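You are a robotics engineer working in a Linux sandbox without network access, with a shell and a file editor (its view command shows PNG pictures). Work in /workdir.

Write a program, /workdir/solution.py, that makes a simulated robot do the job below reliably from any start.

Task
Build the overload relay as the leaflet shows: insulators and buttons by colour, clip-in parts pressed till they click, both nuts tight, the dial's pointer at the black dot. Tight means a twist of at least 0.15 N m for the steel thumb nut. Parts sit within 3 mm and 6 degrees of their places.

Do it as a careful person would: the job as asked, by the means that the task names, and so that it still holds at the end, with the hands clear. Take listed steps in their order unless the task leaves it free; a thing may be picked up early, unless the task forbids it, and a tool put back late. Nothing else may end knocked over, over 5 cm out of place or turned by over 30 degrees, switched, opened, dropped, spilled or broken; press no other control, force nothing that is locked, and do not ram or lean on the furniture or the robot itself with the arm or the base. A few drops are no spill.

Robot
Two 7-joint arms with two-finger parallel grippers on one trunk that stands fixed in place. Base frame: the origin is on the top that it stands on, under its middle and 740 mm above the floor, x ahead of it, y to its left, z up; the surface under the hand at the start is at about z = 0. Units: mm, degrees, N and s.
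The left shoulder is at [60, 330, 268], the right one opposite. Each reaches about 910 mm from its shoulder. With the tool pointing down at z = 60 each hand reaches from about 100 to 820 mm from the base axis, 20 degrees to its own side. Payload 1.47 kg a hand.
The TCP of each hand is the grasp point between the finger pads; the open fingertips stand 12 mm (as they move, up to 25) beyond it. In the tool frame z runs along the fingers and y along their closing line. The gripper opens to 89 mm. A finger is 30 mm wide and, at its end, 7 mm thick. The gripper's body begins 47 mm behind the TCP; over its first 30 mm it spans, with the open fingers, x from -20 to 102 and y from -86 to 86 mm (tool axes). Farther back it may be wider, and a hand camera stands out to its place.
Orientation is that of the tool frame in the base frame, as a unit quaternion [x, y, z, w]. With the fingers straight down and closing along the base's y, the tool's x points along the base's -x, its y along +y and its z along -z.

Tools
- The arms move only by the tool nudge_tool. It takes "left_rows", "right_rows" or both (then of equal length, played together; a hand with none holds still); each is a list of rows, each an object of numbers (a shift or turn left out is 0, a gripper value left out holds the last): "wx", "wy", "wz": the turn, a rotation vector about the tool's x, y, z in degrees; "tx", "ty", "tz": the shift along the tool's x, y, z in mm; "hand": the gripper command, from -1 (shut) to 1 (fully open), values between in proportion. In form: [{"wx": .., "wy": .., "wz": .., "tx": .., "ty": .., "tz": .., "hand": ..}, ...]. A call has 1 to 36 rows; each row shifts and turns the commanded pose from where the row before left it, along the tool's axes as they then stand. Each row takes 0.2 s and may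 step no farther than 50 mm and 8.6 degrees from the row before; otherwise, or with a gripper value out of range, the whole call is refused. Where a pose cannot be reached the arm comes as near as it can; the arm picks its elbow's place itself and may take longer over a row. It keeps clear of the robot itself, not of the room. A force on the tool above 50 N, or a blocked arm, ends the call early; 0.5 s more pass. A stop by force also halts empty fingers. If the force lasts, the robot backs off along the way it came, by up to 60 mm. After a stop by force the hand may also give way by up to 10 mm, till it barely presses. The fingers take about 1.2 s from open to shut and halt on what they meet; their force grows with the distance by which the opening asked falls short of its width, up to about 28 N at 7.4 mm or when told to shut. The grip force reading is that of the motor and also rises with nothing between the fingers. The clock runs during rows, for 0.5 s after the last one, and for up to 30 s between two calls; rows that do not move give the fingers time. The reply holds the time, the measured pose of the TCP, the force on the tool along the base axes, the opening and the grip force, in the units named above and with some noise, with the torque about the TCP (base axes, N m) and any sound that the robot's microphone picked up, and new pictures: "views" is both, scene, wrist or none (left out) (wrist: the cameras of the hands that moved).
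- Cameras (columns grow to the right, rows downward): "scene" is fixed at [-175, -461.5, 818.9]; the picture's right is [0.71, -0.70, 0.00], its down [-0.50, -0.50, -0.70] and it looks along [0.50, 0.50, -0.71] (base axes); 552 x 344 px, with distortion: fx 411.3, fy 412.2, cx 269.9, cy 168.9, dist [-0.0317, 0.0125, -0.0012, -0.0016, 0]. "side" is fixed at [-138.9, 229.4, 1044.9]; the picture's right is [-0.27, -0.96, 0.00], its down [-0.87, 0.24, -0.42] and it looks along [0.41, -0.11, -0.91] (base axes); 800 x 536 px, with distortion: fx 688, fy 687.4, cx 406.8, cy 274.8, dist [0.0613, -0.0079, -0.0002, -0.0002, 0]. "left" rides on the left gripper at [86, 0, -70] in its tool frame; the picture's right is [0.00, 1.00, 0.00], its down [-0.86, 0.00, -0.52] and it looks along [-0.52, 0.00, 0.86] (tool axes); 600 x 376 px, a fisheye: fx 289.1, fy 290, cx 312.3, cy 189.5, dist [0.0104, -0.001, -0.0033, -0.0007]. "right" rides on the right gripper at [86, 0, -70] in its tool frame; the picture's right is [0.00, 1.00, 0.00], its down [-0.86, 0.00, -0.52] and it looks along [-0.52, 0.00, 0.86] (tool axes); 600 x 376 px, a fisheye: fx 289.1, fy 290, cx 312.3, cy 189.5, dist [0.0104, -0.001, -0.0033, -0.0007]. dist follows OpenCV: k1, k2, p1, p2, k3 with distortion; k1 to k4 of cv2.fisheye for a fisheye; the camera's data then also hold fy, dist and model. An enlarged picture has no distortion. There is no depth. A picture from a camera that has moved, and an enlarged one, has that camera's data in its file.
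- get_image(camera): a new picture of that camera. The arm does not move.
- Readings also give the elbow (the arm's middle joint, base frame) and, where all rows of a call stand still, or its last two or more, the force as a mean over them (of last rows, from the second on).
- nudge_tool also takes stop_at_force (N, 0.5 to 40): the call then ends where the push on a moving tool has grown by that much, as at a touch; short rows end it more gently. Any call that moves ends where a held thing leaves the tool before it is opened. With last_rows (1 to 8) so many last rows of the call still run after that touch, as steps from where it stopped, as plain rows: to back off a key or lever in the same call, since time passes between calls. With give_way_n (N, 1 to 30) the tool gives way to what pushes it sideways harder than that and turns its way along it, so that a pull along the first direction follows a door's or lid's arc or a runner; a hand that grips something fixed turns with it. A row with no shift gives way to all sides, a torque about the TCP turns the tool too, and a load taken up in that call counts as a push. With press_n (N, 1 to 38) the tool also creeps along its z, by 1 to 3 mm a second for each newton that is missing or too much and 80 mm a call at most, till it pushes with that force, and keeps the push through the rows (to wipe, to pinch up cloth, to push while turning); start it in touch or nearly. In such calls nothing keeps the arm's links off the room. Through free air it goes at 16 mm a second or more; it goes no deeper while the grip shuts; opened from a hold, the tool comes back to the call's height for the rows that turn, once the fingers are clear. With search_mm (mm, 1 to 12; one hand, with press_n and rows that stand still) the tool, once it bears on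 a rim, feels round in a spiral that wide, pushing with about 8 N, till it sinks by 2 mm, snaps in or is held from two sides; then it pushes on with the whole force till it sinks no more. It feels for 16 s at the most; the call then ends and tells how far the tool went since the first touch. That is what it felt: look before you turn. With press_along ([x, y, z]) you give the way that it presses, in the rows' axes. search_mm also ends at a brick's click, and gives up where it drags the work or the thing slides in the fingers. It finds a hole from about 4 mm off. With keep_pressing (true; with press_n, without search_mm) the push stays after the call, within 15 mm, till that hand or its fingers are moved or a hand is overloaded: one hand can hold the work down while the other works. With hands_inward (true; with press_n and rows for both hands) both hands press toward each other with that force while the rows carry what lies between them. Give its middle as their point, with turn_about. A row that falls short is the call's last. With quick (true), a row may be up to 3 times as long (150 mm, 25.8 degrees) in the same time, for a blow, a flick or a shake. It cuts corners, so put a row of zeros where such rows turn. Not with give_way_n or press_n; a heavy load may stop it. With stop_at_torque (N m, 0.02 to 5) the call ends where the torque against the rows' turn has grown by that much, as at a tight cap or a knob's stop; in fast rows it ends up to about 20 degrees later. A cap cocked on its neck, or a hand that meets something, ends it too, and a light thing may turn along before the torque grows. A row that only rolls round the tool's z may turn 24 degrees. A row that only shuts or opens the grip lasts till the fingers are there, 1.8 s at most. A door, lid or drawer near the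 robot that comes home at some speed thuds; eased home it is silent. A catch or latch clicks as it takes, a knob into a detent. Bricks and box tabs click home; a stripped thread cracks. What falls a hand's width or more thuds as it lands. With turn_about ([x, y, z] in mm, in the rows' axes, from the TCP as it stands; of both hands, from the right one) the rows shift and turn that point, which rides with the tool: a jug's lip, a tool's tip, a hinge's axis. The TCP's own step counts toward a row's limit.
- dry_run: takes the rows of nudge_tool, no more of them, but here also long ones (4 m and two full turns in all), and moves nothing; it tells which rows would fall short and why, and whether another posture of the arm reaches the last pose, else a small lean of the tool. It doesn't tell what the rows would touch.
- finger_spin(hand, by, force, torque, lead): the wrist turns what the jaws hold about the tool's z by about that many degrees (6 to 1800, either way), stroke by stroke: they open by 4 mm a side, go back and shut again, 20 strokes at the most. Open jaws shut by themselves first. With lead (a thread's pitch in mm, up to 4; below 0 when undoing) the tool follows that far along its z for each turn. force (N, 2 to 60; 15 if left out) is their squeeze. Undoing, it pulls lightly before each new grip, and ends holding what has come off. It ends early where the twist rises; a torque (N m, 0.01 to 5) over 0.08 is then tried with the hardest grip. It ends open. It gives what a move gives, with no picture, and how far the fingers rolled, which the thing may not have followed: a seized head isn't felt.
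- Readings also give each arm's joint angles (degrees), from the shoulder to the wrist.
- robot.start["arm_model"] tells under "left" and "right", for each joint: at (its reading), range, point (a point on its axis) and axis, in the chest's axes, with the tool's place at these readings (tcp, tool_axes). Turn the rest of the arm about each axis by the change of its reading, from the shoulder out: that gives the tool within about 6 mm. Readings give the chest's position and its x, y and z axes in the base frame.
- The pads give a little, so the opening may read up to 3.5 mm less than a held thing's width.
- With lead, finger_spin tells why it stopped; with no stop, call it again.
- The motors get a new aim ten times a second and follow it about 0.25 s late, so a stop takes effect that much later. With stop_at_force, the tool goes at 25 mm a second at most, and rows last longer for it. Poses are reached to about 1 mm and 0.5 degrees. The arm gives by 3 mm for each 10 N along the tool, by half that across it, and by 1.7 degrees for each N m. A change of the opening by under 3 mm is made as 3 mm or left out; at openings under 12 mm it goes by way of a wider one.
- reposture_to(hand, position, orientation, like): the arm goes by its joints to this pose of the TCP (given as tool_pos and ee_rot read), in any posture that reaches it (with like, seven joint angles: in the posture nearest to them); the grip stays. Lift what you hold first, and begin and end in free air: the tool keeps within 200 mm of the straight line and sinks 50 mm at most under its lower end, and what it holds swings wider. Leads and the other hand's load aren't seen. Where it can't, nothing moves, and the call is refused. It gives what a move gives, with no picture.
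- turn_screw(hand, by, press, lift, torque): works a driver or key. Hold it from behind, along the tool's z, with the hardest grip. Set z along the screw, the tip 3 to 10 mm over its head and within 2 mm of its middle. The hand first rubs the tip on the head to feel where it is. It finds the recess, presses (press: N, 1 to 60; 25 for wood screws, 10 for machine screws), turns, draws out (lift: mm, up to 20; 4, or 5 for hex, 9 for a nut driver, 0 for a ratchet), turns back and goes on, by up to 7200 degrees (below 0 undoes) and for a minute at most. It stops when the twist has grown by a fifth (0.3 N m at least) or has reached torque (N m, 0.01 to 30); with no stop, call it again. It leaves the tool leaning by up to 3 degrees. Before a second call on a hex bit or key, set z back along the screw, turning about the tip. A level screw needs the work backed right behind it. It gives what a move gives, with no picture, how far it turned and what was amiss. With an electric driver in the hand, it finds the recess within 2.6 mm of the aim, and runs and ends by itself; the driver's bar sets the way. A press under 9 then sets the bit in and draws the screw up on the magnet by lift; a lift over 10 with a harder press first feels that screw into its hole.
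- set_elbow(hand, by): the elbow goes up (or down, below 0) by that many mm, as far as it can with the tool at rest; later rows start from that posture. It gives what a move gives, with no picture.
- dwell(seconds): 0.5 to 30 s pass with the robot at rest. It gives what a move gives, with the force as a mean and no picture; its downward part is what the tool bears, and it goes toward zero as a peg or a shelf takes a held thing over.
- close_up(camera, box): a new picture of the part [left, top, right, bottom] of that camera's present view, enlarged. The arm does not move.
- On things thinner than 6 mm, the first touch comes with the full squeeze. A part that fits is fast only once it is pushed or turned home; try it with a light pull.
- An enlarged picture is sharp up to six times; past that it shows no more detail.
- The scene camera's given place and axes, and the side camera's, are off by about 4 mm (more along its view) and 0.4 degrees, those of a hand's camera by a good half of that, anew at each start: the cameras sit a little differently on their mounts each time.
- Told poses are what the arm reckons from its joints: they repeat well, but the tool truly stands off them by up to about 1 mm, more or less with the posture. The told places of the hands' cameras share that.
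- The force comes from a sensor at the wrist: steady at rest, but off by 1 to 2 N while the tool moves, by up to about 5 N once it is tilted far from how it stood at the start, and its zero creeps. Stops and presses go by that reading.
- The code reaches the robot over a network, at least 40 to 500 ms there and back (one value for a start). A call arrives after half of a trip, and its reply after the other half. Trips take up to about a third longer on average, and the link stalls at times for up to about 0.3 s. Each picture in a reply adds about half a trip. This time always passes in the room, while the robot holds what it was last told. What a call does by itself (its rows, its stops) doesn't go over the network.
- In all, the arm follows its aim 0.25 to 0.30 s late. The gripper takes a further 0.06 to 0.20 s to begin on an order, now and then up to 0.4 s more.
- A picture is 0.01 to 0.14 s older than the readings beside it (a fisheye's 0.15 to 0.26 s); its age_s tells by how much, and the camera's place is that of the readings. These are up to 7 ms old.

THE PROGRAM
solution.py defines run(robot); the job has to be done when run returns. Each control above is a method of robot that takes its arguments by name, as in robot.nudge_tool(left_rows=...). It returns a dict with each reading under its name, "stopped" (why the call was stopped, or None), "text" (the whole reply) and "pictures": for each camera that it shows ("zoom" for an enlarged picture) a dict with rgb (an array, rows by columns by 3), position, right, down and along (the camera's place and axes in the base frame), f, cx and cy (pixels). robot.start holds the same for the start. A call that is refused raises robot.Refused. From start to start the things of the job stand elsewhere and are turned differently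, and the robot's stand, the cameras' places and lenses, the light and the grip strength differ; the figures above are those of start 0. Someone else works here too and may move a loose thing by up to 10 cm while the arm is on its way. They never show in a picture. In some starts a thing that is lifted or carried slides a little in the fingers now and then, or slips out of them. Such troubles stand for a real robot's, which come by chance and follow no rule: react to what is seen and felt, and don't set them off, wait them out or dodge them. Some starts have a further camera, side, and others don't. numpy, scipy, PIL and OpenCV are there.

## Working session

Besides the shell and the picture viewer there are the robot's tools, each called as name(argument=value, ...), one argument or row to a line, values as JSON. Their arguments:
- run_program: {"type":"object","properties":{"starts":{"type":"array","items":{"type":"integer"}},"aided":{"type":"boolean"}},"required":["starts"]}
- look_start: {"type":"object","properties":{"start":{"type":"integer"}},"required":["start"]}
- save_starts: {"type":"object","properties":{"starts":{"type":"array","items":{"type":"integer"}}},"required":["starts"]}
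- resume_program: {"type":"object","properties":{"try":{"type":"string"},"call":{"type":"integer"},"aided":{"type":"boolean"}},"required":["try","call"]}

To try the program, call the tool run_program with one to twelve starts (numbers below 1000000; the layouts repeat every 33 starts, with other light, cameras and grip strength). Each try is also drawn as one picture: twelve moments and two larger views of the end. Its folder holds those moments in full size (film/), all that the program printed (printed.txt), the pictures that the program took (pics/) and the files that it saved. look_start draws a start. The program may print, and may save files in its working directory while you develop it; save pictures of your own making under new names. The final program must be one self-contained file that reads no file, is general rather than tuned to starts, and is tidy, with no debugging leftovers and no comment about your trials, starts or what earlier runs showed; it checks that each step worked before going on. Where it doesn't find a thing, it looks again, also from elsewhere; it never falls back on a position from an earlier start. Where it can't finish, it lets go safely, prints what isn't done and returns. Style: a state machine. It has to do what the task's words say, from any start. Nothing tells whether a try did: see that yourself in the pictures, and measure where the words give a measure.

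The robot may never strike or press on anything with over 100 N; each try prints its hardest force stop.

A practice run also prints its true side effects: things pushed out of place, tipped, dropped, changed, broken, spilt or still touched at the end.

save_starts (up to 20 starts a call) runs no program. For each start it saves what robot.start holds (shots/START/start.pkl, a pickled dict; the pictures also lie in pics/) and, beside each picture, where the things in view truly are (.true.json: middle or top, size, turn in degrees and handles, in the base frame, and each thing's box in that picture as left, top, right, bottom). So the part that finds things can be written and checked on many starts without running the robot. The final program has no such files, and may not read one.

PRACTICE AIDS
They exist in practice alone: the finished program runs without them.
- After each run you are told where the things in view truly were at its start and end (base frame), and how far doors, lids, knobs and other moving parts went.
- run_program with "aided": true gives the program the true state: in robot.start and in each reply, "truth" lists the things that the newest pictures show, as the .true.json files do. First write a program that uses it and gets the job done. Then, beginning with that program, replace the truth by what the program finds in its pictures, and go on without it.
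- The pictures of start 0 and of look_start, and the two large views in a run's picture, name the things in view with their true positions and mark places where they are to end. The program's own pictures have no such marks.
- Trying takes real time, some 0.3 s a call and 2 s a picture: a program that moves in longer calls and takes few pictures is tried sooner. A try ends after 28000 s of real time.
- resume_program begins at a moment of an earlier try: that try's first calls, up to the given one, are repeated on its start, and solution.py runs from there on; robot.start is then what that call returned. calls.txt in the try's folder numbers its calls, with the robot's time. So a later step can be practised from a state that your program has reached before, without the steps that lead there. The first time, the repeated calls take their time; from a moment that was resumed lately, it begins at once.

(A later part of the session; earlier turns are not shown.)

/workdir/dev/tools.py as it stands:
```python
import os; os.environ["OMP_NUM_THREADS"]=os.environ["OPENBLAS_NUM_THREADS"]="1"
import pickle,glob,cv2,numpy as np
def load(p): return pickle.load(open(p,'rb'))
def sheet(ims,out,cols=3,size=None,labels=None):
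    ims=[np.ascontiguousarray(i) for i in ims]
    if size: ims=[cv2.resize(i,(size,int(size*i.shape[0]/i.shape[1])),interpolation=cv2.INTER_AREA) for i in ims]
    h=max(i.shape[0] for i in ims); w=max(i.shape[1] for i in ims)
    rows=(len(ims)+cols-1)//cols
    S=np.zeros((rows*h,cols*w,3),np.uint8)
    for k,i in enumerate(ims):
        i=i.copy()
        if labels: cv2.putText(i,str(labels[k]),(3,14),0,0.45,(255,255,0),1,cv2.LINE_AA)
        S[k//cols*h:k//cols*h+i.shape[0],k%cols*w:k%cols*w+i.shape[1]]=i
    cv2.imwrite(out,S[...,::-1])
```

```bash
cd /workdir && cat src/sa_scout.py src/sb_carry.py
```

```text
# ---------------------------------------------------------------------------------------
# Looking round
# ---------------------------------------------------------------------------------------

HIGH = 385.0
LEAFLET_ROOM = Shape([box(800, 330, 0, 280, at=(0, 275), edges="")])


class Scout:
    def __init__(self, rig):
        self.rig, self.world = rig, rig.world

    def rise(self):
        lifts = {hand: max(HIGH - self.rig.tool(hand)[2, 3], 0) for hand in HANDS}
        self.rig.call("nudge_tool", **{f"{hand}_rows": [row_of(shift(*self.rig.tool(hand)[2, :3] * lift / 6))] * 6
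                                       for hand, lift in lifts.items()})

    def find_bench(self):
        """Finds the fixture in the wide pictures of both hands."""
        guess = shift(300, 0, -5) @ turn(z=-90)
        sightings = []
        for hand in HANDS:
            view = self.rig.snap(hand)
            _, pose = spot_fixture(view, guess, 480, 5.0, np.arange(-66, 67, 6))
            sightings.append(spot_fixture(view, pose, 300, 3.0, np.arange(-8, 9)))
        score, pose = max(sightings, key=lambda sighting: sighting[0])
        print("bench", [s[0] for s in sightings], pose[:3, 3].round(1), heading(pose[:, 0]).round(1))  #D
        if score < 0.65:
            raise Trouble("the fixture is not in sight")
        self.set_bench(pose)

    def set_bench(self, bench):
        self.world.bench = bench
        self.world.stands = [(FIXTURE, bench), (PIN_STAND, bench @ PIN_STAND_AT), (BARRIER_STAND, bench @ BARRIER_STAND_AT)]

    def look_at(self, hands, target, distance, slants, sight=24.0, away=None, points=None, but=None):
        """Brings a camera to look at a point, as near the first slant as it can; tells which."""
        poses = looking_poses(target, distance, slants, sight)
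        costs = np.repeat(np.abs(np.array(slants) - slants[0]) / 15, len(poses) // len(slants))
        if away is not None:
            costs = costs + 4 * (1 - unit(np.cross(poses[:, :3, 1], Z)) @ away)
        planners = {hand: self.rig.planner(hand, but=but) for hand in hands}
        hand, posture = self.rig.best_outlook(planners, poses, costs, points)
        self.rig.travel(hand, posture, WIDEST)
        return hand

    def find_leaflet(self):
        bench = self.world.bench
        self.world.leaflet = [(LEAFLET_ROOM, bench)]
        self.rig.make_room(bench[:3, 3])
        target = apply(bench, (0, 215, 90))
        hand = self.look_at(HANDS, target, 480, (25, 15, 35), 12.0, bench[:3, 1])
        foot, score = find_leaflet([self.rig.snap(hand)], bench)
        print("leaflet", hand, score, (inverse(bench) @ foot)[:2, 3], heading((inverse(bench) @ foot)[:, 0]))  #D
        if score < 0.3:
            raise Trouble("the leaflet is not in sight")
        self.world.leaflet = [(LEAFLET, foot @ face) for face in LEAFLET_FACES]
        self.rig.make_room(bench[:3, 3])
        return hand

    def calibrate(self, hand):
        bench = self.world.bench
        target = apply(bench, (0, 0, 20))
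        views, poses = [], []
        for slant, bearing in ((28, 0), (5, 90), (45, 90), (28, 180)):
            self.look_at([hand], target, 250, (slant, slant + 8, slant - 8), 22.0, (bench @ turn(z=bearing))[:3, 0])
            view = self.rig.snap(hand, target, 250)
            pose, share = locate_fixture(view, bench)
            print("  calib view", share, (inverse(bench) @ pose)[:3, 3].round(1), self.rig.posture(hand).round())  #D
            if share > 0.5:
                views.append(view)
                poses.append(pose)
        if len(views) < 3:
            raise Trouble("the fixture is not plain to see")
        self.rig.whites[hand] = white_of(views, poses)
        self.rig.mounts[hand], bench = calibrate(views, poses)
        print("calib", hand, self.rig.mounts[hand].round(2), bench[:3, 3].round(2), turn_of(bench).round(2))  #D
        self.set_bench(bench)

    def expect_stocked_parts(self):
        bench = self.world.bench
        self.world.things = ([Thing(KINDS["barrier"], bench @ BARRIER_STAND_AT @ shift(u, 0, 8)) for u in (-22, 22)]
                             + [Thing(KINDS["copper pin"], bench @ PIN_STAND_AT @ shift(u, 20, 8)) for u in (-44, 0, 44)])

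    def survey(self, is_done):
        """Looks the table over, where most is still unseen first, and then again from aside."""
        grid = np.mgrid[TABLE_LOW[0] + 15:TABLE_HIGH[0]:25, TABLE_LOW[1] + 15:TABLE_HIGH[1] - 30:25, 16:17].reshape(3, -1).T
        points = apply(self.world.bench, grid)
        likely = 1 / (1 + (grid[:, 0] / 480) ** 8 + (grid[:, 1] / 290) ** 8)
        likely[behind_bodies(apply(self.world.bench, 1e4 * Z), points, self.world.leaflet)] = 0
        tiles = np.linalg.norm(grid[::3, None] - grid, axis=2) < 190
        for slants, least in (((0, 12, 24, 36), 6), ((30, 42, 18), 3)):
            unseen = likely.copy()
            while not is_done() and (tiles @ unseen).max() > least:
                best = np.argmax(tiles @ unseen)
                tile, target = tiles[best], points[::3][best]
                try:
                    hand = self.look_at(HANDS, target, 420, slants, 20.0, points=points[tile & (unseen > 0)])
                    view = self.scan(hand, target, 410)
                    hidden = view.hidden(points, self.world.bodies())
                    unseen[view.inside(view.project(points), 15) & ~hidden] = 0
                except OutOfReach:
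                    pass
                unseen[tile] *= 0.4

    def look_again(self, place, is_done):
        """Looks round a place where something has changed, from above and then from aside."""
        target = np.array([*place[:2], self.world.bench[2, 3] + 15])
        points = target + [(x, y, 0) for x in range(-90, 91, 45) for y in range(-90, 91, 45)]
        self.rig.make_room(target)
        for slants in ((0, 12, 24, 36), (36, 24, 48)):
            with contextlib.suppress(OutOfReach):
                self.scan(self.look_at(HANDS, target, 360, slants, 20.0, points=points), target, 380)
            if is_done():
                return

    def scan(self, hand, target, width):
        """Brings the world up to date with what a hand's camera shows round a point."""
        view = self.rig.snap(hand, target, width)
        for thing in self.world.loose():
            blockers = in_front(view, self.world.bodies(thing), thing.centre, thing.shape.reach)
            if view.inside(view.project(thing.centre)) and colour_fit(view, thing.shape, thing.pose, blockers)[1] > 0.8:
                if thing.merit < GOOD_MERIT or examine(view, self.world, thing.kind, thing.pose, thing).merit < FAIR_MERIT:
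                    print("forget", thing.name, thing.centre.round(), thing.merit)  #D
                    self.world.things.remove(thing)
        for patch in Search(view, self.world).patches():
            closer = Search(self.rig.snap(hand, patch.spot, max(1.3 * patch.extent + 30, 130)), self.world)
            for thing in filter(None, map(closer.explain, closer.patches())):
                print("found", thing.name, thing.centre.round(1), round(thing.merit, 2))  #D
                self.world.things.append(thing)
        return view


# ---------------------------------------------------------------------------------------
# Picking parts up, passing them from hand to hand and putting them down
# ---------------------------------------------------------------------------------------

BACKS = (0, 8, 20, 40, 70)
SLIDES = [shift(x, 0, z) @ turn(y=angle) for x, z, angle in itertools.product((0, -4, 4), (0, -4, 4, 8), (0, -12, 12))]


def tools_for(kind, hold, pose, from_above=False):
    """The different tool poses that take a part by a hold."""
    poses = [pose @ symmetry for symmetry in kind.symmetries]
    tools = np.reshape([part @ hold.tool @ roll for part in poses for roll in TWO_WAYS
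                        if not from_above or part[2, :3] @ hold.pointing < -0.82], (-1, 4, 4))
    return tools[np.unique(np.round(tools.reshape(-1, 16) + 1e-4, 2), axis=0, return_index=True)[1]]


def backed_off(tool, way):
    """A tool comes and goes along its axis, or straight down and up if it hardly leans."""
    return shift(z=way) @ tool if tool[2, 2] < -0.95 else tool @ shift(z=-way)


def tracks_of(tools, backs=BACKS):
    return np.array([[backed_off(tool, way) for way in backs] for tool in tools])


def tilts(tools):
    return np.degrees(np.arccos(np.clip(-tools[:, 2, 2], -1, 1)))


class Carrier:
    def __init__(self, rig):
        self.rig, self.world = rig, rig.world
        self.hand = self.thing = self.hold = self.grasp = None
        self.failed_picks = {hand: [] for hand in HANDS}

    @property
    def in_hand(self):
        """The held part's pose in the tool frame."""
        return self.rig.loads[self.hand][1]

    @property
    def held(self):
        return self.rig.tool(self.hand) @ self.in_hand

    def plan_pick(self, thing):
        best = (np.inf,)
        for hold, room in itertools.product(thing.kind.holds, (7, 3.5, 2)):
            least = hold.cost + 6 / room
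            tools = tools_for(thing.kind, hold, thing.pose, from_above=True)
            for hand in HANDS if len(tools) and least < best[0] else ():
                opening = min(hold.width + 2 * room, WIDEST)
                failures = [sum(max(apart(tool, failed)) < 10 for failed in self.failed_picks[hand]) for tool in tools]
                costs = least + tilts(tools) / 20 + 5 * np.array(failures)
                found = self.rig.planner(hand, opening, but=thing).approach(tracks_of(tools), costs)
                if found and found[1] < best[0]:
                    best = found[1], hand, hold, tools[found[0]], opening, found[2]
        if len(best) == 1:
            raise OutOfReach(f"no hand can take the {thing.name}")
        return best[1:]

    def pick(self, thing):
        self.rig.make_room(thing.centre)
        hand, hold, tool, opening, posture = self.plan_pick(thing)
        print("pick", thing.name, hand, hold.width, hold.cost, opening, posture.round())  #D
        grasp = inverse(thing.pose) @ tool
        self.failed_picks[hand].append(tool)
        self.rig.travel(hand, posture, opening)
        for back in (thing.shape.reach + 5, 0):
            view = self.rig.snap(hand, thing.centre, 2.2 * thing.shape.reach + 20)
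            seen = examine(view, self.world, thing.kind, thing.pose, thing)
            print("  seen", np.round(examine.debug, 2), np.round(apart(seen.pose, thing.pose), 2))  #D
            if seen.merit < FAIR_MERIT:
                raise Trouble(f"the {thing.name} is not where it was")
            thing.pose = seen.pose
            self.rig.feel_way(hand, backed_off(thing.pose @ grasp, back))
        self.close_on(hand, thing, hold, thing.pose, grasp)
        self.failed_picks[hand].pop()
        self.world.things.remove(thing)
        self.rig.glide(hand, backed_off(self.rig.tool(hand), BACKS[-1]), 12)
        self.measure()

    def plan_setting_down(self):
        """A roomy place nearby where the part can rest as it did; gives the tool's pose and the posture over it."""
        rig, thing, bench = self.rig, self.thing, self.world.bench
        spots = apply(bench, np.mgrid[-440:441:20, -240:141:20, 0:1].reshape(3, -1).T)
        keep_off = (self.world.bodies(), thing.shape.reach), (self.world.leaflet, 60), (self.world.robot_posts, 110)
        room = np.min([shape.distance(apply(inverse(pose), spots)) - least for bodies, least in keep_off for shape, pose in bodies]
                      + [np.linalg.norm((spots - arm.shoulder)[:, :2], axis=1) - 240 for arm in rig.arms.values()], 0)
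        costs = np.linalg.norm(spots - rig.tool(self.hand)[:3, 3], axis=1) / 150 - np.minimum(room, 45) / 10
        planner = rig.planner(self.hand, min(self.hold.width + 10, WIDEST))
        attitudes = [attitude @ symmetry for attitude in sum(thing.kind.attitudes, []) for symmetry in thing.kind.symmetries]
        attitude = min(attitudes, key=lambda attitude: (attitude @ self.grasp)[2, 2])
        resting = shift(*-apply(attitude, thing.shape.centre)[:2], -thing.shape.lowest(attitude)) @ attitude
        for spot in spots[room > 8][np.argsort(costs[room > 8])][:40]:
            tools = shift(*spot) @ np.array(spun(resting, 360, 30)) @ inverse(self.in_hand)
            found = planner.approach([[shift(z=rise) @ tool for rise in (2, 30, 70)] for tool in tools], np.zeros(len(tools)))
            if found:
                return tools[found[0]], found[2]
        raise OutOfReach(f"there is no room to set the {thing.name} down")

    def set_down(self):
        rig, hand, thing = self.rig, self.hand, self.thing
        tool, posture = self.plan_setting_down()
        resting = tool @ self.in_hand
        rig.travel(hand, posture)
        self.measure()
        rig.glide(hand, shift(z=45) @ resting @ inverse(self.in_hand))
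        rig.touch(hand, shift(z=-6) @ resting @ inverse(self.in_hand), 3.0)
        height = (rig.tool(hand) @ self.in_hand - resting)[2, 3]
        print("  set down", resting[:3, 3].round(), height)  #D
        if height > 5:
            raise Trouble(f"something is in the way of the {thing.name}")
        thing.pose = shift(z=-height) @ rig.tool(hand) @ self.in_hand
        self.let_go(5)
        self.world.things.append(thing)
        rig.glide(hand, shift(z=BACKS[-1]) @ rig.tool(hand), 12)

    def meetings(self, grasp):
        """Costs and poses of the giving tool at which both tools lean alike, straight out from their shoulders."""
        centre = apply(self.in_hand, self.thing.shape.centre)
        for place in itertools.product((160, 210, 260, 310), (-100, -50, 0, 50, 100), (90, 130, 180, 240)):
            outward = unit([(place - self.rig.arms[hand].shoulder) * (1, 1, 0) for hand in (self.hand, other_hand(self.hand))])
            lean = min((1 - grasp[2, 2]) / (1 - outward[0] @ outward[1]), 1)
            tool = shift(*place)
            tool[:3, :3] = Rotation.align_vectors(lean ** 0.5 * outward - (1 - lean) ** 0.5 * Z, [Z, grasp[:3, 2]])[0].as_matrix()
            over_fixture = np.linalg.norm((tool - self.world.bench)[:2, 3]) < 110
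            yield place[2] / 80 + abs(place[1]) / 200 + 2 * over_fixture, tool @ shift(*-centre)

    def plan_passing(self):
        giver, taker = self.hand, other_hand(self.hand)
        own = hand_balls(self.hold.width + 6)
        options = [(cost + hold.cost - 2 * grasp[2, 0], tool, hold, grasp)
                   for hold in self.thing.kind.holds if hold.is_for_fitting for grasp in tools_for(self.thing.kind, hold, self.in_hand)
                   if ball_gap(own, carry_balls(grasp[None], hand_balls(hold.width + 12))[0]) > 1
                   for cost, tool in self.meetings(grasp)]
        planner = self.rig.planner(giver, load=self.rig.loads[giver])
        for _, tool, hold, grasp in sorted(options, key=lambda option: option[0])[:400]:
            if self.world.clearance(carry_balls(np.array([tool, tool @ grasp]), own)).min() > TRAVEL_MARGIN + 6:
                giving = planner.approach(tracks_of([tool], (50, 25, 0)), [0], TRAVEL_MARGIN + 5)
                if giving and giving[1] < 2.5:
                    taking = self.rig.planner(taker, hold.width + 12, beside=[giving[2]]).approach(tracks_of([tool @ grasp]), [0])
                    if taking and taking[1] < 2.5:
                        return giving[2], taking[2], hold, inverse(self.in_hand) @ grasp
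        raise OutOfReach(f"the {self.thing.name} can't be passed to the other hand")

    def pass_over(self):
        giver, taker, shape, width = self.hand, other_hand(self.hand), self.thing.shape, self.hold.width
        giving, taking, hold, grasp = self.plan_passing()
        self.rig.travel(giver, giving)
        self.measure()
        print("pass", giving.round(), taking.round(), self.rig.tool(giver)[:3, 3].round())  #D
        self.rig.swing_open(taker, taking, hold.width + 12)
        pose = self.held
        for back in (25, 0):
            view = self.rig.snap(taker, apply(pose, shape.centre), 2 * shape.reach + 24)
            before = pose  #D
            guesses = [pose @ shift(*offset) for offset in itertools.product((0, -2.5, 2.5), repeat=3)]
            pose, share = best_fit([view], shape, guesses, np.diag([2, 2, 2, 1, 1, 1]))
            print("  offered", best_fit.count, round(share, 2), (inverse(before) @ pose)[:3, 3].round(2), turn_of(inverse(before) @ pose).round(1))  #D
            if share < FAIR_MERIT:
                raise Trouble(f"the {self.thing.name} is not where it is held out")
            self.rig.feel_way(taker, pose @ grasp @ shift(z=-back))
        self.close_on(taker, self.thing, hold, pose, grasp)
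        print("  forces", self.rig.force(giver), self.rig.force(taker))  #D
        self.rig.grip(giver, width + 8)
        self.rig.loads[giver] = None
        self.rig.glide(giver, self.rig.tool(giver) @ shift(z=-50), 10)
        self.measure()

    def close_on(self, hand, thing, hold, pose, grasp):
        in_hand, opening = inverse(self.rig.tool(hand)) @ pose, self.rig.gap(hand)
        self.rig.grip(hand, 0)
        print("  gap", self.rig.gap(hand), hold.width)  #D
        if not max(hold.width - 3.6, 0.4 * hold.width) < self.rig.gap(hand) < hold.width + 1.5:
            self.rig.grip(hand, opening)
            raise Trouble(f"the fingers did not close on the {thing.name}")
        self.hand, self.thing, self.hold, self.grasp = hand, thing, hold, grasp
        self.rig.loads[hand] = thing.shape, in_hand

    def is_holding(self):
        return self.hand is not None and self.rig.gap(self.hand) > 0.4 * self.hold.width

    def confirm_hold(self):
        if not self.is_holding():
            raise Trouble(f"the {self.thing.name} slipped from the fingers")

    def measure(self, views=None):
        """Looks how the part lies between the fingers, in which it may have slid."""
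        self.confirm_hold()
        shape = self.thing.shape
        views = views or [self.rig.snap(self.hand, apply(self.held, shape.centre), 2 * shape.reach + 20)]
        tool, pivot = self.rig.tool(self.hand), shift(z=fingertip(self.hold.width) - 5)
        spread = np.kron(np.eye(2), self.in_hand[:3, :3].T) @ np.diag([2.5, 1.5, 2.5 if len(views) > 1 else 1, 0.2, 5, 0.3])
        squaring = turn(*np.degrees(np.cross((self.in_hand @ self.grasp)[:3, 1], Y)))
        guesses = [tool @ pivot @ slide @ squaring @ inverse(pivot) @ self.in_hand for slide in SLIDES]
        pose, share = best_fit(views, shape, guesses, spread, self.world.bodies())
        print("  in hand", len(views), best_fit.count, [round(float(agreement([v], shape, pose, self.world.bodies())), 2) for v in views], (apply(inverse(tool) @ pose, shape.centre) - apply(self.in_hand, shape.centre)).round(2), turn_of(inverse(tool) @ pose @ inverse(self.in_hand)).round(1))  #D
        if share < FAIR_MERIT:
            raise Trouble(f"the {self.thing.name} does not lie in the fingers as it should")
        self.rig.loads[self.hand] = shape, inverse(tool) @ pose

    def let_go(self, room):
        self.rig.grip(self.hand, min(self.hold.width + 2 * room, WIDEST))
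        self.rig.loads[self.hand] = self.hand = None
```

```bash
cd /workdir && cat src/sc_fit.py src/sd_main.py; cat dev/e6.py dev/harness.py
```

```text
# ---------------------------------------------------------------------------------------
# Fitting parts
# ---------------------------------------------------------------------------------------

HOVER, AIMING_HEIGHT = 100.0, 48.0
THREAD_START, PITCH, NUT_ROOM = 6.2, 1.0, 2.3
SNUG, TIGHTENINGS = 0.1, (0.3, 0.3, 0.24, 0.24, 0.19, 0.19)


class Fitter:
    """Fits the part that the carrier holds. seat: where it belongs, as that hand's camera sees it."""

    def __init__(self, rig, carrier, job):
        self.rig, self.carrier, self.world, self.job, self.hand = rig, carrier, rig.world, job, carrier.hand
        self.name, self.shape = job.kind.name, job.kind.shape
        rig.make_room(apply(self.world.bench, job.seat[:3, 3]))
        self.place, self.hover, self.room = self.plan()
        self.seat = self.world.bench @ self.place
        self.relay = Shape(HOUSING + [solid.shifted(done.seat[:3, 3]) for done in JOBS[:JOBS.index(job)]
                                      if done.fastening == "clip" for solid in done.kind.shape.solids])
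        self.is_engaged = self.is_fastened = False

    def plan(self):
        """Which way round the part goes in, the posture over it, and how far each finger may open there."""
        job, carrier = self.job, self.carrier
        places = np.array([job.seat @ symmetry for symmetry in job.kind.symmetries])
        tools = self.world.bench @ places @ inverse(carrier.in_hand)
        upright = tilts(tools) < (4 if job.fastening == "screw" else 30)
        tracks = [[shift(z=rise) @ tool for rise in np.linspace(0, HOVER - job.seat[2, 3], 7)] for tool in tools[upright]]
        for room, margin in ((5, 0.3), (3, 0.3), (2, 0.3), (2, -3)) if tracks else ():
            planner = self.rig.planner(self.hand, carrier.hold.width + 2 * room)
            found = planner.approach(tracks, np.zeros(len(tracks)), margin)
            if found:
                return places[upright][found[0]], found[2], room
        raise OutOfReach(f"the {self.name} can't be brought to its seat as it is held")

    def over_seat(self, height):
        return shift(z=height) @ self.seat @ inverse(self.carrier.in_hand)

    def height(self):
        return (self.carrier.held - self.seat)[2, 3]
#D
    def report(self, tag):  #D
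        p = inverse(self.seat) @ self.rig.tool(self.hand) @ (shift(0, 0, self.ih[2, 3]) @ POINTING_DOWN if self.job.fastening == "screw" else self.ih)  #D
        print("   ", tag, p[:3, 3].round(1), turn_of(p).round(1), self.rig.force(self.hand).round(), round(self.rig.twist(self.hand), 3), "gap", self.rig.gap(self.hand), (self.rig.reading["stopped"] or "")[:70], self.rig.reading.get("heard", ""))  #D

    def bring(self):
        """Brings the part over its seat and measures both there, with both cameras."""
        rig, carrier = self.rig, self.carrier
        rig.travel(self.hand, self.hover)
        carrier.measure()
        self.post_watcher()
        rig.glide(self.hand, self.over_seat(self.aiming_height()), 10)
        bench, views = self.both_views(carrier.held)
        carrier.measure(views)
        self.seat = bench @ self.place
        self.ih = carrier.in_hand  #D

    def aiming_height(self):
        return max(self.job.entry + 9, AIMING_HEIGHT - self.place[2, 3])

    def post_watcher(self):
        """Brings the other hand's camera to where it sees the held part, across the sight of the first."""
        rig, watcher = self.rig, other_hand(self.hand)
        tool = self.over_seat(self.aiming_height())
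        held = tool @ self.carrier.in_hand
        target = apply(held, (0, 0, 5))
        poses = looking_poses(target, 300, (55, 65, 45), 30.0)
        eyes = poses[:, :3, :3] @ LENS + poses[:, :3, 3]
        hand = [(hand_shape(rig.gap(self.hand)), tool)]
        hidden = np.array([behind_bodies(eye, apply(held, self.shape.point[::4]), hand).mean() for eye in eyes])
        crossing = 1 - (unit(eyes - target) @ unit(apply(tool, LENS) - target)) ** 2
        costs = np.repeat([0, 0.3, 0.6], len(poses) // 3) - 6 * np.minimum(4 * (1 - hidden), 1) * np.minimum(crossing / 0.7, 1)
        costs += 1.5 * (poses[:, :3, 1] @ tool[:3, 1]) ** 2
        postures, _ = rig.arms[self.hand].solve(np.array([rig.tool(self.hand), self.over_seat(0)]), [rig.posture(self.hand)] * 2)
        planner = rig.planner(watcher, WIDEST, beside=list(postures))
        _, outlook = rig.best_outlook({watcher: planner}, poses, costs, target + list(itertools.product((-5, 5), repeat=3)))
        rig.swing_open(watcher, outlook, WIDEST)

    def sight_relay(self, hand, part):
        """Where a hand's camera puts the relay, which has a little play in the fixture."""
        bench = self.world.bench
        view = self.rig.snap(hand, apply(bench, (0, 0, 30)), 200)
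        blockers = in_sight(view, self.world.bodies()[1:] + [(self.shape, part)])
        pose, share = fit_pose([view], FIXTURE, bench, level_spread(bench, 2, 2, 0.3, 0.5), (3, 2, 1.3, 0.9), blockers)
        pose = pose if share > 0.35 else bench
        clipped = [job.kind.shape for job in JOBS if job.fastening == "clip"]
        blockers = [body for body in blockers if body[0] not in clipped] + [(self.shape, part)]
        relay, share2 = fit_pose([view], self.relay, pose, level_spread(pose, 1, 0.1, 0.05, 0.5), (1.5, 1, 0.7, 0.5), blockers)
        print("  fixture", hand, round(share, 2), (inverse(bench) @ pose)[:3, 3].round(2), round(share2, 2), (inverse(pose) @ relay)[:3, 3].round(2), turn_of(inverse(bench) @ relay).round(2))  #D
        return relay if share2 > 0.35 else pose

    def both_views(self, part):
        """Where the working hand's camera puts the relay, and both cameras' pictures of the part, made to agree on that."""
        relays = {hand: self.sight_relay(hand, part) for hand in HANDS}
        views = [self.rig.snap(hand, apply(part, self.shape.centre), 2 * self.shape.reach + 20) for hand in HANDS]
        for hand, view in zip(HANDS, views):
            view.camera = relays[self.hand] @ inverse(relays[hand]) @ view.camera
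        return relays[self.hand], views

    def bear_down(self, force, **options):
        self.rig.play(self.hand, [{}] * 8, press_n=force, press_along=(-self.rig.tool(self.hand)[2, :3]).tolist(), **options)
        self.report("press %d %s" % (force, list(options)[0][:4]))  #D

    def press(self, force):
        """Pushes straight down, giving way sideways, till the tool sinks no more or something clicks."""
        for _ in range(4):
            before = self.rig.tool(self.hand)
            self.bear_down(force, give_way_n=2)
            if self.rig.has_clicked or (before - self.rig.tool(self.hand))[2, 3] < 2:
                return

    def insert(self):
        """Lowers the part into its guides, as far as it goes without force."""
        rig, job = self.rig, self.job
        entered = {"lay": 2.0, "clip": 3.5, "screw": THREAD_START + 2.0}[job.fastening]
        rig.has_clicked = False
        rig.feel_way(self.hand, self.over_seat(job.entry + 3))
        self.report("corrected")  #D
        rig.touch(self.hand, self.over_seat(-4))
        self.report("touch")  #D
        self.carrier.confirm_hold()
        self.press(5)
        if self.height() > max(job.entry - 3, entered):
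            self.bear_down(8, search_mm=3)
            self.press(5)
        for force in (10, 17):
            if entered < self.height() < job.entry - 3:
                self.press(force)
        if self.height() > entered and not rig.has_clicked:
            raise Trouble(f"the {self.name} does not go in")
        self.is_engaged = True

    def fasten(self):
        {"lay": self.lay, "clip": self.clip, "screw": self.screw}[self.job.fastening]()

    def lay(self):
        self.is_fastened = True
        self.release()

    def click_home(self, forces):
        for force in forces:
            if not self.rig.has_clicked:
                self.press(force)
        self.is_fastened = self.rig.has_clicked

    def clip(self):
        """Presses till it clicks: in the grip, and then from above if the part would slide through the fingers."""
        self.click_home((10, 17, 22) if self.job.push else (10, 17, 24, 31, 38, 38))
        self.release()
        if self.job.push and not self.is_fastened:
            self.push_from_above()

    def push_from_above(self):
        rig, (gap, top) = self.rig, self.job.push
        above = rig.tool(self.hand)
        tool = shift(*apply(self.seat, (0, 0, top)) - apply(above, (0, 0, fingertip(gap)))) @ above
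        rig.grip(self.hand, gap)
        rig.feel_way(self.hand, shift(z=10) @ tool)
        rig.touch(self.hand, shift(z=-3) @ tool)
        self.click_home((17, 24, 31, 38, 38))
        rig.grip(self.hand, gap + 12)
        rig.glide(self.hand, above, 48)

    def free_rolls(self):
        """The least and the most that the tool can be rolled from where it stands."""
        rig, arm = self.rig, self.rig.arms[self.hand]
        rolls = np.arange(-240, 241, 6)
        postures = rig.posture(self.hand) + np.outer(rolls * arm.axes[6, 2], np.eye(7)[6])
        planner = rig.planner(self.hand, 12, beside=[rig.posture(other_hand(self.hand))])
        barred = (planner.clearance(postures, 0) < -1) | (postures[:, 6] < arm.low[6] + 15) | (postures[:, 6] > arm.high[6] - 15)
        return max(rolls[barred & (rolls < 0)], default=-246) + 6, min(rolls[barred & (rolls > 0)], default=246) - 6

    def stroke(self, begin, wrist, rows, torque):
        """Takes a new grip on the nut and turns it; tells whether the twist rose to a torque.

        The fingers open only just clear of the nut, for the stems and the label stand close.
        """
        rig, hand = self.rig, self.hand
        back = (wrist - rig.posture(hand)[6]) * rig.arms[hand].axes[6, 2]
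        rig.play(hand, [grip_row(self.carrier.hold.width + 2 * NUT_ROOM)] + [{"wz": float(back / 11)}] * 11)
        rig.glide(hand, begin)
        rig.grip(hand, 0)
        self.carrier.confirm_hold()
        stopped = rig.play(hand, rows, stop_at_torque=torque)
        self.report("stroke %.2f" % torque)  #D
        return "torque" in (stopped or "")

    def screw(self):
        """Runs the nut down stroke by stroke, then tightens it as hard as the grip allows."""
        rig, hand, tool, height = self.rig, self.hand, self.rig.tool(self.hand), self.height()
        least, most = self.free_rolls()
        first = max(least, min(most, 96) - 192)
        sweep = max(min(most - first, 192) // 12, 4) * 12
        print("  rolls", least, most, first, sweep)  #D
        wrist = rig.posture(hand)[6] + first * rig.arms[hand].axes[6, 2]
        start = shift(*self.seat[:2, 3], tool[2, 3]) @ turn(z=heading(-tool[:, 0])) @ POINTING_DOWN @ turn(z=first)
        for turns in np.arange(0.3, 1.7 * THREAD_START / PITCH, sweep / 360):
            begin = shift(z=-min(turns * PITCH, height - 0.9)) @ start
            if self.stroke(begin, wrist, [{"wz": 12.0}] * (sweep // 12), SNUG):
                break
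        self.is_fastened = any(self.stroke(begin, wrist, [{"wz": min(sweep / 36, 3.0)}] * 36, torque) for torque in TIGHTENINGS)
        self.room = NUT_ROOM
        self.release()

    def release(self):
        self.carrier.let_go(self.room)
        self.rig.glide(self.hand, shift(z=HOVER - self.place[2, 3]) @ self.rig.tool(self.hand), 48)

    def inspect(self):
        """How the part lies off its seat; None if it is not to be seen there."""
        relay, views = self.both_views(self.seat)
        self.seat = relay @ self.place
        guesses = [self.seat @ shift(*offset) for offset in itertools.product((0, -4, 4), (0, -4, 4), (0, 4, 8, 14, 21))]
        pose, share = best_fit(views, self.shape, guesses, level_spread(self.seat, 1.5, 3, 3, 3), self.world.bodies())
        print("  seated", best_fit.count, round(share, 2), (inverse(self.seat) @ pose)[:3, 3].round(2), turn_of(inverse(self.seat) @ pose).round(1))  #D
        return inverse(self.seat) @ pose if share > FAIR_MERIT else None

    def retake(self, height):
        """Grips the part again where it stands in its guides."""
        carrier, pose = self.carrier, shift(z=height) @ self.seat
        self.rig.swing_open(self.hand, self.hover, carrier.hold.width + 2 * self.room)
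        self.rig.feel_way(self.hand, pose @ carrier.grasp)
        carrier.close_on(self.hand, carrier.thing, carrier.hold, pose, carrier.grasp)
        self.press(5)


# ---------------------------------------------------------------------------------------
# The state machine
# ---------------------------------------------------------------------------------------

MOST_SETBACKS = 10


class State(enum.Enum):
    LOOK_ROUND, CHOOSE, SEARCH, PICK, REGRIP, AIM, INSERT, FASTEN, CHECK, RECOVER, FINISH, DONE = range(12)


class Builder:
    """Each state is a method that does its step and gives the next state; any trouble leads to RECOVER."""

    def __init__(self, robot):
        self.rig = Rig(robot)
        self.world, self.scout, self.carrier = self.rig.world, Scout(self.rig), Carrier(self.rig)
        self.jobs = list(JOBS)
        self.thing = self.fitter = self.last_place = None
        self.is_oriented, self.setbacks = False, 0

    def run(self, state=State.LOOK_ROUND):
        while state is not State.DONE:
            try:
                state = getattr(self, state.name.lower())()
            except Trouble as trouble:
                print(f"{state.name}: {trouble}")
                print("   text:", self.rig.reading["stopped"], self.rig.reading.get("heard"))  #D
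                self.setbacks += 1
                state = State.RECOVER if self.setbacks <= MOST_SETBACKS else State.FINISH

    def candidates(self):
        return self.world.loose(self.jobs[0].kind)

    def is_all_found(self):
        return all(sum(thing.merit > GOOD_MERIT for thing in self.world.loose(kind)) >= sum(job.kind is kind for job in self.jobs)
                   for kind in KINDS.values())

    def look_round(self):
        self.scout.rise()
        self.scout.find_bench()
        hand = self.scout.find_leaflet()
        self.scout.calibrate(hand)
        self.scout.calibrate(other_hand(hand))
        self.scout.expect_stocked_parts()
        self.is_oriented = True
        self.scout.survey(self.is_all_found)
        return State.CHOOSE

    def choose(self):
        if not self.jobs:
            return State.FINISH
        checkpoint(self.rig, len(JOBS) - len(self.jobs))  #D
        if not self.candidates():
            return State.SEARCH
        self.thing = max(self.candidates(), key=lambda thing: thing.merit)
        return State.PICK

    def search(self):
        if self.last_place is not None:
            self.scout.look_again(self.last_place, self.candidates)
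        self.last_place = None
        self.scout.survey(self.candidates)
        if not self.candidates():
            self.setbacks += 3
            raise Trouble(f"no {self.jobs[0].kind.name} is to be seen")
        return State.CHOOSE

    def pick(self):
        self.fitter, self.last_place = None, self.thing.centre
        self.carrier.pick(self.thing)
        return State.REGRIP

    def regrip(self):
        """Changes the hold on the part, by way of the other hand or the table, till it serves to fit it."""
        with contextlib.suppress(OutOfReach):
            if self.carrier.hold.is_for_fitting:
                self.fitter = Fitter(self.rig, self.carrier, self.jobs[0])
                return State.AIM
            if self.carrier.hold.pointing @ Z > -0.5:
                self.carrier.pass_over()
                return State.REGRIP
        self.setbacks += 1
        if self.setbacks > MOST_SETBACKS:
            return State.FINISH
        self.carrier.set_down()
        return State.PICK

    def aim(self):
        self.fitter.bring()
        return State.INSERT

    def insert(self):
        self.fitter.insert()
        return State.FASTEN

    def fasten(self):
        self.fitter.fasten()
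        return State.CHECK

    def check(self):
        """A part that is home ends its job; one that stands in its guides is fastened again; any other is fetched anew."""
        fitter, job = self.fitter, self.jobs[0]
        offset = fitter.inspect()
        if offset is not None:
            distance, angle = apart(offset, np.eye(4))
            if fitter.is_fastened and distance < 2.5 and angle < 5:
                self.world.things.append(Thing(job.kind, self.world.bench @ fitter.place, is_fitted=True))
                self.jobs.pop(0)
                self.fitter, self.last_place, self.setbacks = None, None, 0
                return State.CHOOSE
            if job.fastening != "lay" and np.hypot(*offset[:2, 3]) < 2.5 and angle < 5 and self.setbacks < MOST_SETBACKS:
                self.setbacks += 3
                fitter.retake(offset[2, 3])
                return State.FASTEN
            self.world.things.append(Thing(job.kind, fitter.seat @ offset))
        self.fitter, self.last_place = None, fitter.seat[:3, 3]
        raise Trouble(f"the {job.kind.name} does not sit in its place")

    def recover(self):
        """Finds out whether the part is still held, and gets the hands into free air."""
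        carrier = self.carrier
        self.rig.pause(1.5)
        if not self.is_oriented:
            return State.LOOK_ROUND
        if self.fitter and self.fitter.is_engaged and carrier.hand:
            self.fitter.release()
        if carrier.hand is not None and not carrier.is_holding():
            self.last_place = carrier.held[:3, 3]
            carrier.let_go(0)
        for hand in sorted(HANDS, key=lambda hand: hand == carrier.hand):
            self.rig.withdraw(hand)
        if carrier.is_holding():
            return State.REGRIP
        if self.fitter and self.fitter.is_engaged:
            return State.CHECK
        if self.thing in self.world.things:
            self.world.things.remove(self.thing)
        return State.SEARCH

    def finish(self):
        """Puts down what is held, clears the hands and tells what is not done."""
        with contextlib.suppress(Trouble):
            if self.carrier.is_holding():
                self.carrier.set_down()
        for hand in HANDS:
            with contextlib.suppress(Trouble):
                self.rig.travel(hand, self.rig.rests[hand])
        print("Not done: " + ", ".join(job.kind.name for job in self.jobs) if self.jobs else "The relay is built.")
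        return State.DONE


def run(robot):
    Builder(robot).run()


def run(robot):
    B = Builder(robot)
    if not _STATE: return B.run()
    first = restore(B.rig, B.scout)
    B.jobs = B.jobs[first:]; B.is_oriented = True
    if _STATE.get("count"):
        choose = B.choose
        B.choose = lambda: State.DONE if len(JOBS) - len(B.jobs) >= first + _STATE["count"] else choose()
    B.run(State.CHOOSE)


# ---- development harness
import pickle as _pickle, time as _time, traceback as _tb, sys as _sys
np.set_printoptions(suppress=True, linewidth=170)
_LOG = {"calls": [], "views": []}
class _Recorder:
    def __init__(self, robot):
        self._robot = robot; self.start = robot.start; self.Refused = robot.Refused
    def __getattr__(self, name):
        def method(**k):
            t = _time.time()
            self._n = self.__dict__.get("_n", 0) + 1
            if self._n > 2400: raise SystemError("call cap")
            try: r = getattr(self._robot, name)(**k)
            except self.Refused as e:
                print("REFUSED", name, e, np.round(k.get("like", 0))); _LOG.setdefault("refused", []).append((len(_LOG["calls"]), name, k)); raise
            _LOG["calls"].append((name, k, {a: b for a, b in r.items() if a != "pictures"}, _time.time() - t))
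            if "zoom" in r.get("pictures", {}):
                _LOG["pic"] = {a: b for a, b in r["pictures"]["zoom"].items() if a != "rgb"}
            return r
        return method
_snap = Rig.snap
def _logged_snap(self, hand, *a, **k):
    v = _snap(self, hand, *a, **k)
    _LOG["views"].append(dict(call=len(_LOG["calls"]), pic=_LOG["pic"], hand=hand, tool=v.tool, gap=self.gap(hand), mount=self.mounts[hand].copy(),
                              balls=v.arm_balls, white=v.white, by=_sys._getframe(1).f_code.co_name, bench=self.world.bench,
                              things=[(t.name, t.pose) for t in self.world.things]))
    v.meta = _LOG["views"][-1]; v.meta["hands"] = [(self.gap(h), self.tool(h)) for h in HANDS]
    _LOG["leaflet"] = [p for _, p in self.world.leaflet]; _LOG["bench"] = self.world.bench; _LOG["mounts"] = self.mounts
    return v
Rig.snap = _logged_snap
_fit_pose = fit_pose
def fit_pose(views, shape, pose, *a, **k):
    r = _fit_pose(views, shape, pose, *a, **k)
    name = next((k.name for k in KINDS.values() if k.shape is shape), "fixture")
    for v in views:
        v.meta.setdefault("fits", []).append((name, r[0], pose, r[1])); v.meta["camera"] = v.camera
    return r
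def checkpoint(rig, tag):
    W = rig.world
    _LOG.setdefault("points", {})[len(_LOG["calls"])] = _pickle.dumps(dict(tag=tag, start=_LOG["start"], mounts=rig.mounts, whites=rig.whites, rests=rig.rests, bench=W.bench,
        leaflet=[p for _, p in W.leaflet], things=[(t.name, t.pose, t.merit, t.is_fitted) for t in W.things]))
    print("CHECKPOINT", tag)
def restore(rig, scout):
    S = _STATE; W = rig.world
    rig.mounts, rig.whites, rig.rests = S["mounts"], S["whites"], S["rests"]; scout.set_bench(S["bench"]); W.leaflet = [(LEAFLET, p) for p in S["leaflet"]]
    for n, p, m, f in S["things"]:
        W.things.append(Thing(KINDS[n], p, m)); W.things[-1].is_fitted = f
    rig.pause()
    return S["tag"]
_STATE = None
_print = print
def print(*a, **k):
    if str(a[0]).startswith(("Not done", "The relay")): _print(str(a[0])[:60])
    with open("log.txt", "a") as f: _print("[%d]" % len(_LOG["calls"]), *a, **k, file=f)
def say(*a):
    print(*a); _print("[%d]" % len(_LOG["calls"]), *a)
_run = run
def run(robot):
    t = _time.time(); c = _time.process_time()
    rec = _Recorder(robot)
    if _STATE:
        _LOG["start"] = _STATE["start"]; _LOG["calls"] += [("old", {}, {}, 0)] * _STATE["call"]
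        rec.start = dict(_LOG["start"], pictures={h: dict(p, rgb=np.zeros((376, 600, 3), np.uint8)) for h, p in _LOG["start"]["pictures"].items()})
    else:
        _LOG["start"] = dict(robot.start, truth=None, text=None, pictures={h: dict(robot.start["pictures"][h], rgb=None) for h in HANDS})
    try:
        _run(rec)
    except Exception:
        print(_tb.format_exc()); _print(_tb.format_exc()[-300:])
    finally:
        _pickle.dump(_LOG, open("log.pkl", "wb"))
        print("real %.0f s, cpu %.0f s, calls %d, pictures %d" % (_time.time() - t, _time.process_time() - c, len(_LOG["calls"]), len(_LOG["views"])))
```

```bash
cd /workdir && ls runs | tail -15; sed -n '/CHECKPOINT 4/,$p' runs/028_start102/log.txt | cut -c1-170 | head -40; cat dev/fake.py; cat dev/t24.py; cat dev/pic.py
```

```text
027_start17
027_start2
027_start5
028_start102
028_start103
028_start106
028_start107
028_start108
028_start109
028_start110
028_start111
028_start113
028_start114
028_start115
028_start99
[280] CHECKPOINT 4
[280] pick heater right 24 13.0 31.0 [   2.   20.   -9.  138. -166.  -63.    4.]
[292]   seen [0.68 0.87 1.  ] [1.01 0.94]
[295]   seen [0.53 0.93 1.  ] [0.16 0.11]
[297]   gap 23.9 24
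[300]   in hand 1 1 [0.8] [-1.81  0.11  0.63] [ 0.1 -6.   0. ]
[302] REFUSED reposture_to it found no way there; nothing moved [  43.  -11.   12.  147. -158.  -19.  -56.]
[302] REFUSED reposture_to it found no way there; nothing moved [  35.   -6.    7.  144. -160.  -30.  -43.]
[307]   in hand 1 1 [0.83] [-1.47 -0.78  0.75] [-0.1  0.8  0.2]
[307] pass [  52.   -7.    3.  149. -155.  -12.  -62.] [ 65. -48.   0. 174.   0.  27. 153.] [210. -29.  92.]
[313]   offered 27 0.96 [ 0.48  5.01 -0.18] [3.3 0.3 0.6]
[316]   offered 1 0.92 [-0.21 -0.33  1.52] [ 0.1 -0.1 -0.3]
[318]   gap 6.0 6.7
[318]   forces [-0.5  0.8  0.6] [-0.1  0.2 -0.2]
[322]   in hand 1 1 [0.91] [ 0.3   0.02 -0.08] [-0.2 -0.1 -0.1]
[331]   in hand 1 1 [0.96] [0.35 0.14 0.38] [-0.  -0.6  0.1]
[331] AIM: no free way for the arm
[331]    text: None None
[333]   in hand 1 1 [0.99] [-0.05 -0.12  0.16] [-0.   0.   0.1]
[333] AIM: no free way for the arm
[333]    text: None None
[335]   in hand 1 1 [0.99] [-0.14  0.11  0.04] [-0.   0.  -0.1]
[335] AIM: no free way for the arm
[335]    text: None None
[337]   in hand 1 1 [1.0] [ 0.05 -0.11  0.07] [0. 0. 0.]
[337] AIM: no free way for the arm
[337]    text: None None
[339]   in hand 1 1 [0.99] [ 0.    0.11 -0.02] [ 0.  0. -0.]
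[339] AIM: no free way for the arm
[339]    text: None None
[341]   in hand 1 1 [1.0] [-0.02 -0.12  0.04] [-0.  0.  0.]
[341] AIM: no free way for the arm
[341]    text: None None
[343]   in hand 1 1 [1.0] [ 0.   -0.    0.01] [-0. -0. -0.]
[343] AIM: no free way for the arm
[343]    text: None None
[345]   in hand 1 1 [1.0] [-0.    0.12 -0.02] [ 0. -0. -0.]
[345] AIM: no free way for the arm
[345]    text: None None
[347]   in hand 1 1 [1.0] [-0.12 -0.    0.02] [-0.  0. -0.]
from vt import *
import pickle
class FakeRobot:
    class Refused(Exception): pass
def fake_rig(L, point=None, call=None):
    r=FakeRobot(); r.start=dict(L["start"], pictures={h: dict(p, rgb=np.zeros((376, 600, 3), np.uint8)) for h, p in L["start"]["pictures"].items()})
    rig=Rig(r); scout=Scout(rig); W=rig.world
    S=pickle.loads(L['points'][point or max(L['points'])])
    rig.mounts, rig.whites, rig.rests = S["mounts"], S["whites"], S["rests"]; scout.set_bench(S["bench"]); W.leaflet = [(LEAFLET, p) for p in S["leaflet"]]
    for n, p, m, f in S["things"]:
        W.things.append(Thing(KINDS[n], p, m)); W.things[-1].is_fitted = f
    rig.reading=L['calls'][(call or len(L['calls']))-1][2]
    return rig,scout
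from fake import *
for r,pt,c,h,n in (('027_start10',None,165,None,2),('027_start17',None,232,None,3)):
    L=rlog('/workdir/runs/'+r); rig,scout=fake_rig(L,pt,c)
    m=[m for m in L['views'] if m['call']==c][0]; h=m['hand']; pose=max(m['fits'],key=lambda f:f[3])[1]
    ih=inverse(m['tool'])@pose; job=JOBS[n]; W=rig.world
    print(r,h,apply(inverse(ih),(0,0,fingertip(6.7))).round(1))
    for s in job.kind.symmetries:
        tool=W.bench@job.seat@s@inverse(ih); b=carry_balls(tool[None],hand_balls(10.7))
        c=np.array([W.clearance(b[:,[k]])[0] for k in range(b.shape[1])]); print(tilts(tool[None]),c.min(),hand_balls(10.7)[c.argmin()],apply(inverse(W.bench),b[0,c.argmin(),:3]))
from vt import *
import sys
L=rlog(sys.argv[1] if sys.argv[1].isdigit() else '/workdir/runs/'+sys.argv[1]); ims=[];lab=[]
size=400
for a in sys.argv[2:]:
    if a.startswith('s'): size=int(a[1:]); continue
    lo,hi=map(int,(a.split('-')*2)[:2])
    for m in L['views']:
        if lo<=m['call']<=hi:
            v=rview(m); ims.append(draw(v,[(KINDS[n].shape if n in KINDS else FIXTURE,p) for n,p,*_ in m.get('fits',[])[-1:]])); lab.append('%d %s'%(m['call'],m['by']))
sheet(ims,'/tmp/a.png',min(len(ims),1600//size),size,lab)
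```

```bash
cd /workdir && cat dev/vt.py; cat dev/calls.py; ls runs/028_start110 | head -20; cat runs/028_start110/printed.txt | head -40
```

```text
from tools import *
import glob
for f in sorted(glob.glob('/workdir/src/s*.py')): exec(compile(open(f).read(),f,'exec'))
def toolpose(st,h):
    T=shift(*st[h+'_tool_pos']); T[:3,:3]=Rotation.from_quat(st[h+'_ee_rot']).as_matrix(); return T
def lview(path,h,mount=None):
    p=load(path); return View(p,toolpose(p['state'],h),p['state'][h+'_finger_gap'],mount)
def draw(v,items,gamma=0.7,k=1,blockers=()):
    im=(255*(v.rgb/255.)**gamma).astype(np.uint8)
    im=cv2.resize(im,None,fx=k,fy=k,interpolation=cv2.INTER_CUBIC)
    for sh,pose in items:
        _,_,px,n=v.visible_edges(sh,pose,blockers)
        for p in (px+0.5)*k-0.5: cv2.circle(im,(int(p[0]*16),int(p[1]*16)),14,(0,255,0),-1,cv2.LINE_AA,4)
    return im
def dims(shape,ms,poses):
    """per-solid corrections from matches"""
    for k,s in enumerate(shape.solids):
        A=[];B=[];W=[]
        for m,pose in zip(ms,poses):
            sel=shape.owner[m.numbers]==k
            if not sel.any(): continue
            P=m.points[sel]; r=m.misfit(pose)[sel]
            g=np.stack([(dots(m.view.project(apply(pose,P+0.01*e))-m.found[sel],m.normals[sel])-r)/0.01 for e in np.eye(3)],1)
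            u=(P-s.centre)/np.maximum(s.half,1e-9)
            if s.is_mark: u[:,2]=1
            sx,sy=g[:,0]*u[:,0]/2,g[:,1]*u[:,1]/2
            if s.is_round: sx,sy=sx+sy,0*sy
            A.append(np.stack([g[:,0],g[:,1],sx,sy,g[:,2]*(1-u[:,2])/2,g[:,2]*(1+u[:,2])/2],1));B.append(r);W.append(m.trust[sel])
        if not A: continue
        A=np.concatenate(A);B=np.concatenate(B);W=np.concatenate(W); x=np.zeros(6)
        for c in [4,3,2,1.5,1,1,.7,.7,.7]:
            w=W/(1+((B+A@x)/c)**2)**2
            x=-np.linalg.solve((A.T*w)@A+np.eye(6)*0.3,(A.T*w)@B)
        sz=2*s.half[:2]+x[2:4]
        print(k,'cyl' if s.is_round else 'box',s.colour,'size',sz[:1 if s.is_round else 2].round(2),'z',(s.centre[2]+np.array([-1,1])*s.half[2]+x[4:]).round(2),'at',(s.centre[:2]+x[:2]).round(2),'n',len(B),'good %.2f'%np.mean((np.abs(B+A@x)<0.8)*W))
np.set_printoptions(suppress=True,linewidth=160)
import os,json
def rundir(r):
    return r if os.path.isdir(str(r)) else glob.glob('/workdir/runs/%03d_*'%int(r))[0]
def rlog(r):
    d=rundir(r); L=load(d+'/log.pkl'); L['dir']=d; L['s']=int(d.split('start')[-1].split('_')[0]); fs=sorted(glob.glob(d+'/pics/*_zoom.png'),key=lambda f:int(os.path.basename(f).split('_')[0]))
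    for m,f in zip(L['views'],fs[-len(L['views']):]): m['file']=f
    return L
def rview(m):
    p=dict(m['pic']); p['rgb']=cv2.imread(m['file'])[...,::-1].copy()
    v=View(p,m['tool'],m['mount']); v.camera=m.get('camera',v.camera); v.hands=in_sight(v,[(hand_shape(g),t) for g,t in m.get('hands',[(m['gap'],m['tool'])])]); v.arm_balls=m['balls']; v.white=m.get('white'); return v
def fitdims(vs,shape,pose,reaches=(5,3,2,1.2),sp=None,reach=1.5,out='/tmp/a.png',cols=4,size=480):
    pose,a=fit_pose(vs,shape,pose,level_spread(pose,5,3,.3,5) if sp is None else sp,reaches); print('agree',a)
    ps=[]
    for v in vs:
        S=np.zeros((6,2)); S[:3]=pose[:3,:3].T@v.camera[:3,:2]*0.5
        ps.append(fit_pose([v],shape,pose,S,(1,.7))[0])
    dims(shape,[Match(v,shape,p,(),reach) for v,p in zip(vs,ps)],ps)
    if out: sheet([draw(v,[(shape,p)]) for v,p in zip(vs,ps)],out,cols,size)
    return pose
from vt import *
import sys
L=load('/workdir/runs/'+sys.argv[1]+'/log.pkl'); h=sys.argv[2]
for i in range(int(sys.argv[3]),int(sys.argv[4])+1):
    n,k,r,_=L['calls'][i-1]
    if n=='close_up': continue
    print(i,n[:6],len(k.get(h+'_rows',[])),{a[:9]:b for a,b in k.items() if isinstance(b,(int,float))},r[h+'_tool_pos'],r[h+'_force'],r[h+'_finger_gap'],r[h+'_finger_force'],(r['stopped'] or '')[15:70],r.get('heard',''))
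calls.txt
film
film.png
log.pkl
log.txt
pics
printed.txt
solution.py
Not done: barrier, heater, heater, heater, trip bar, contact
```

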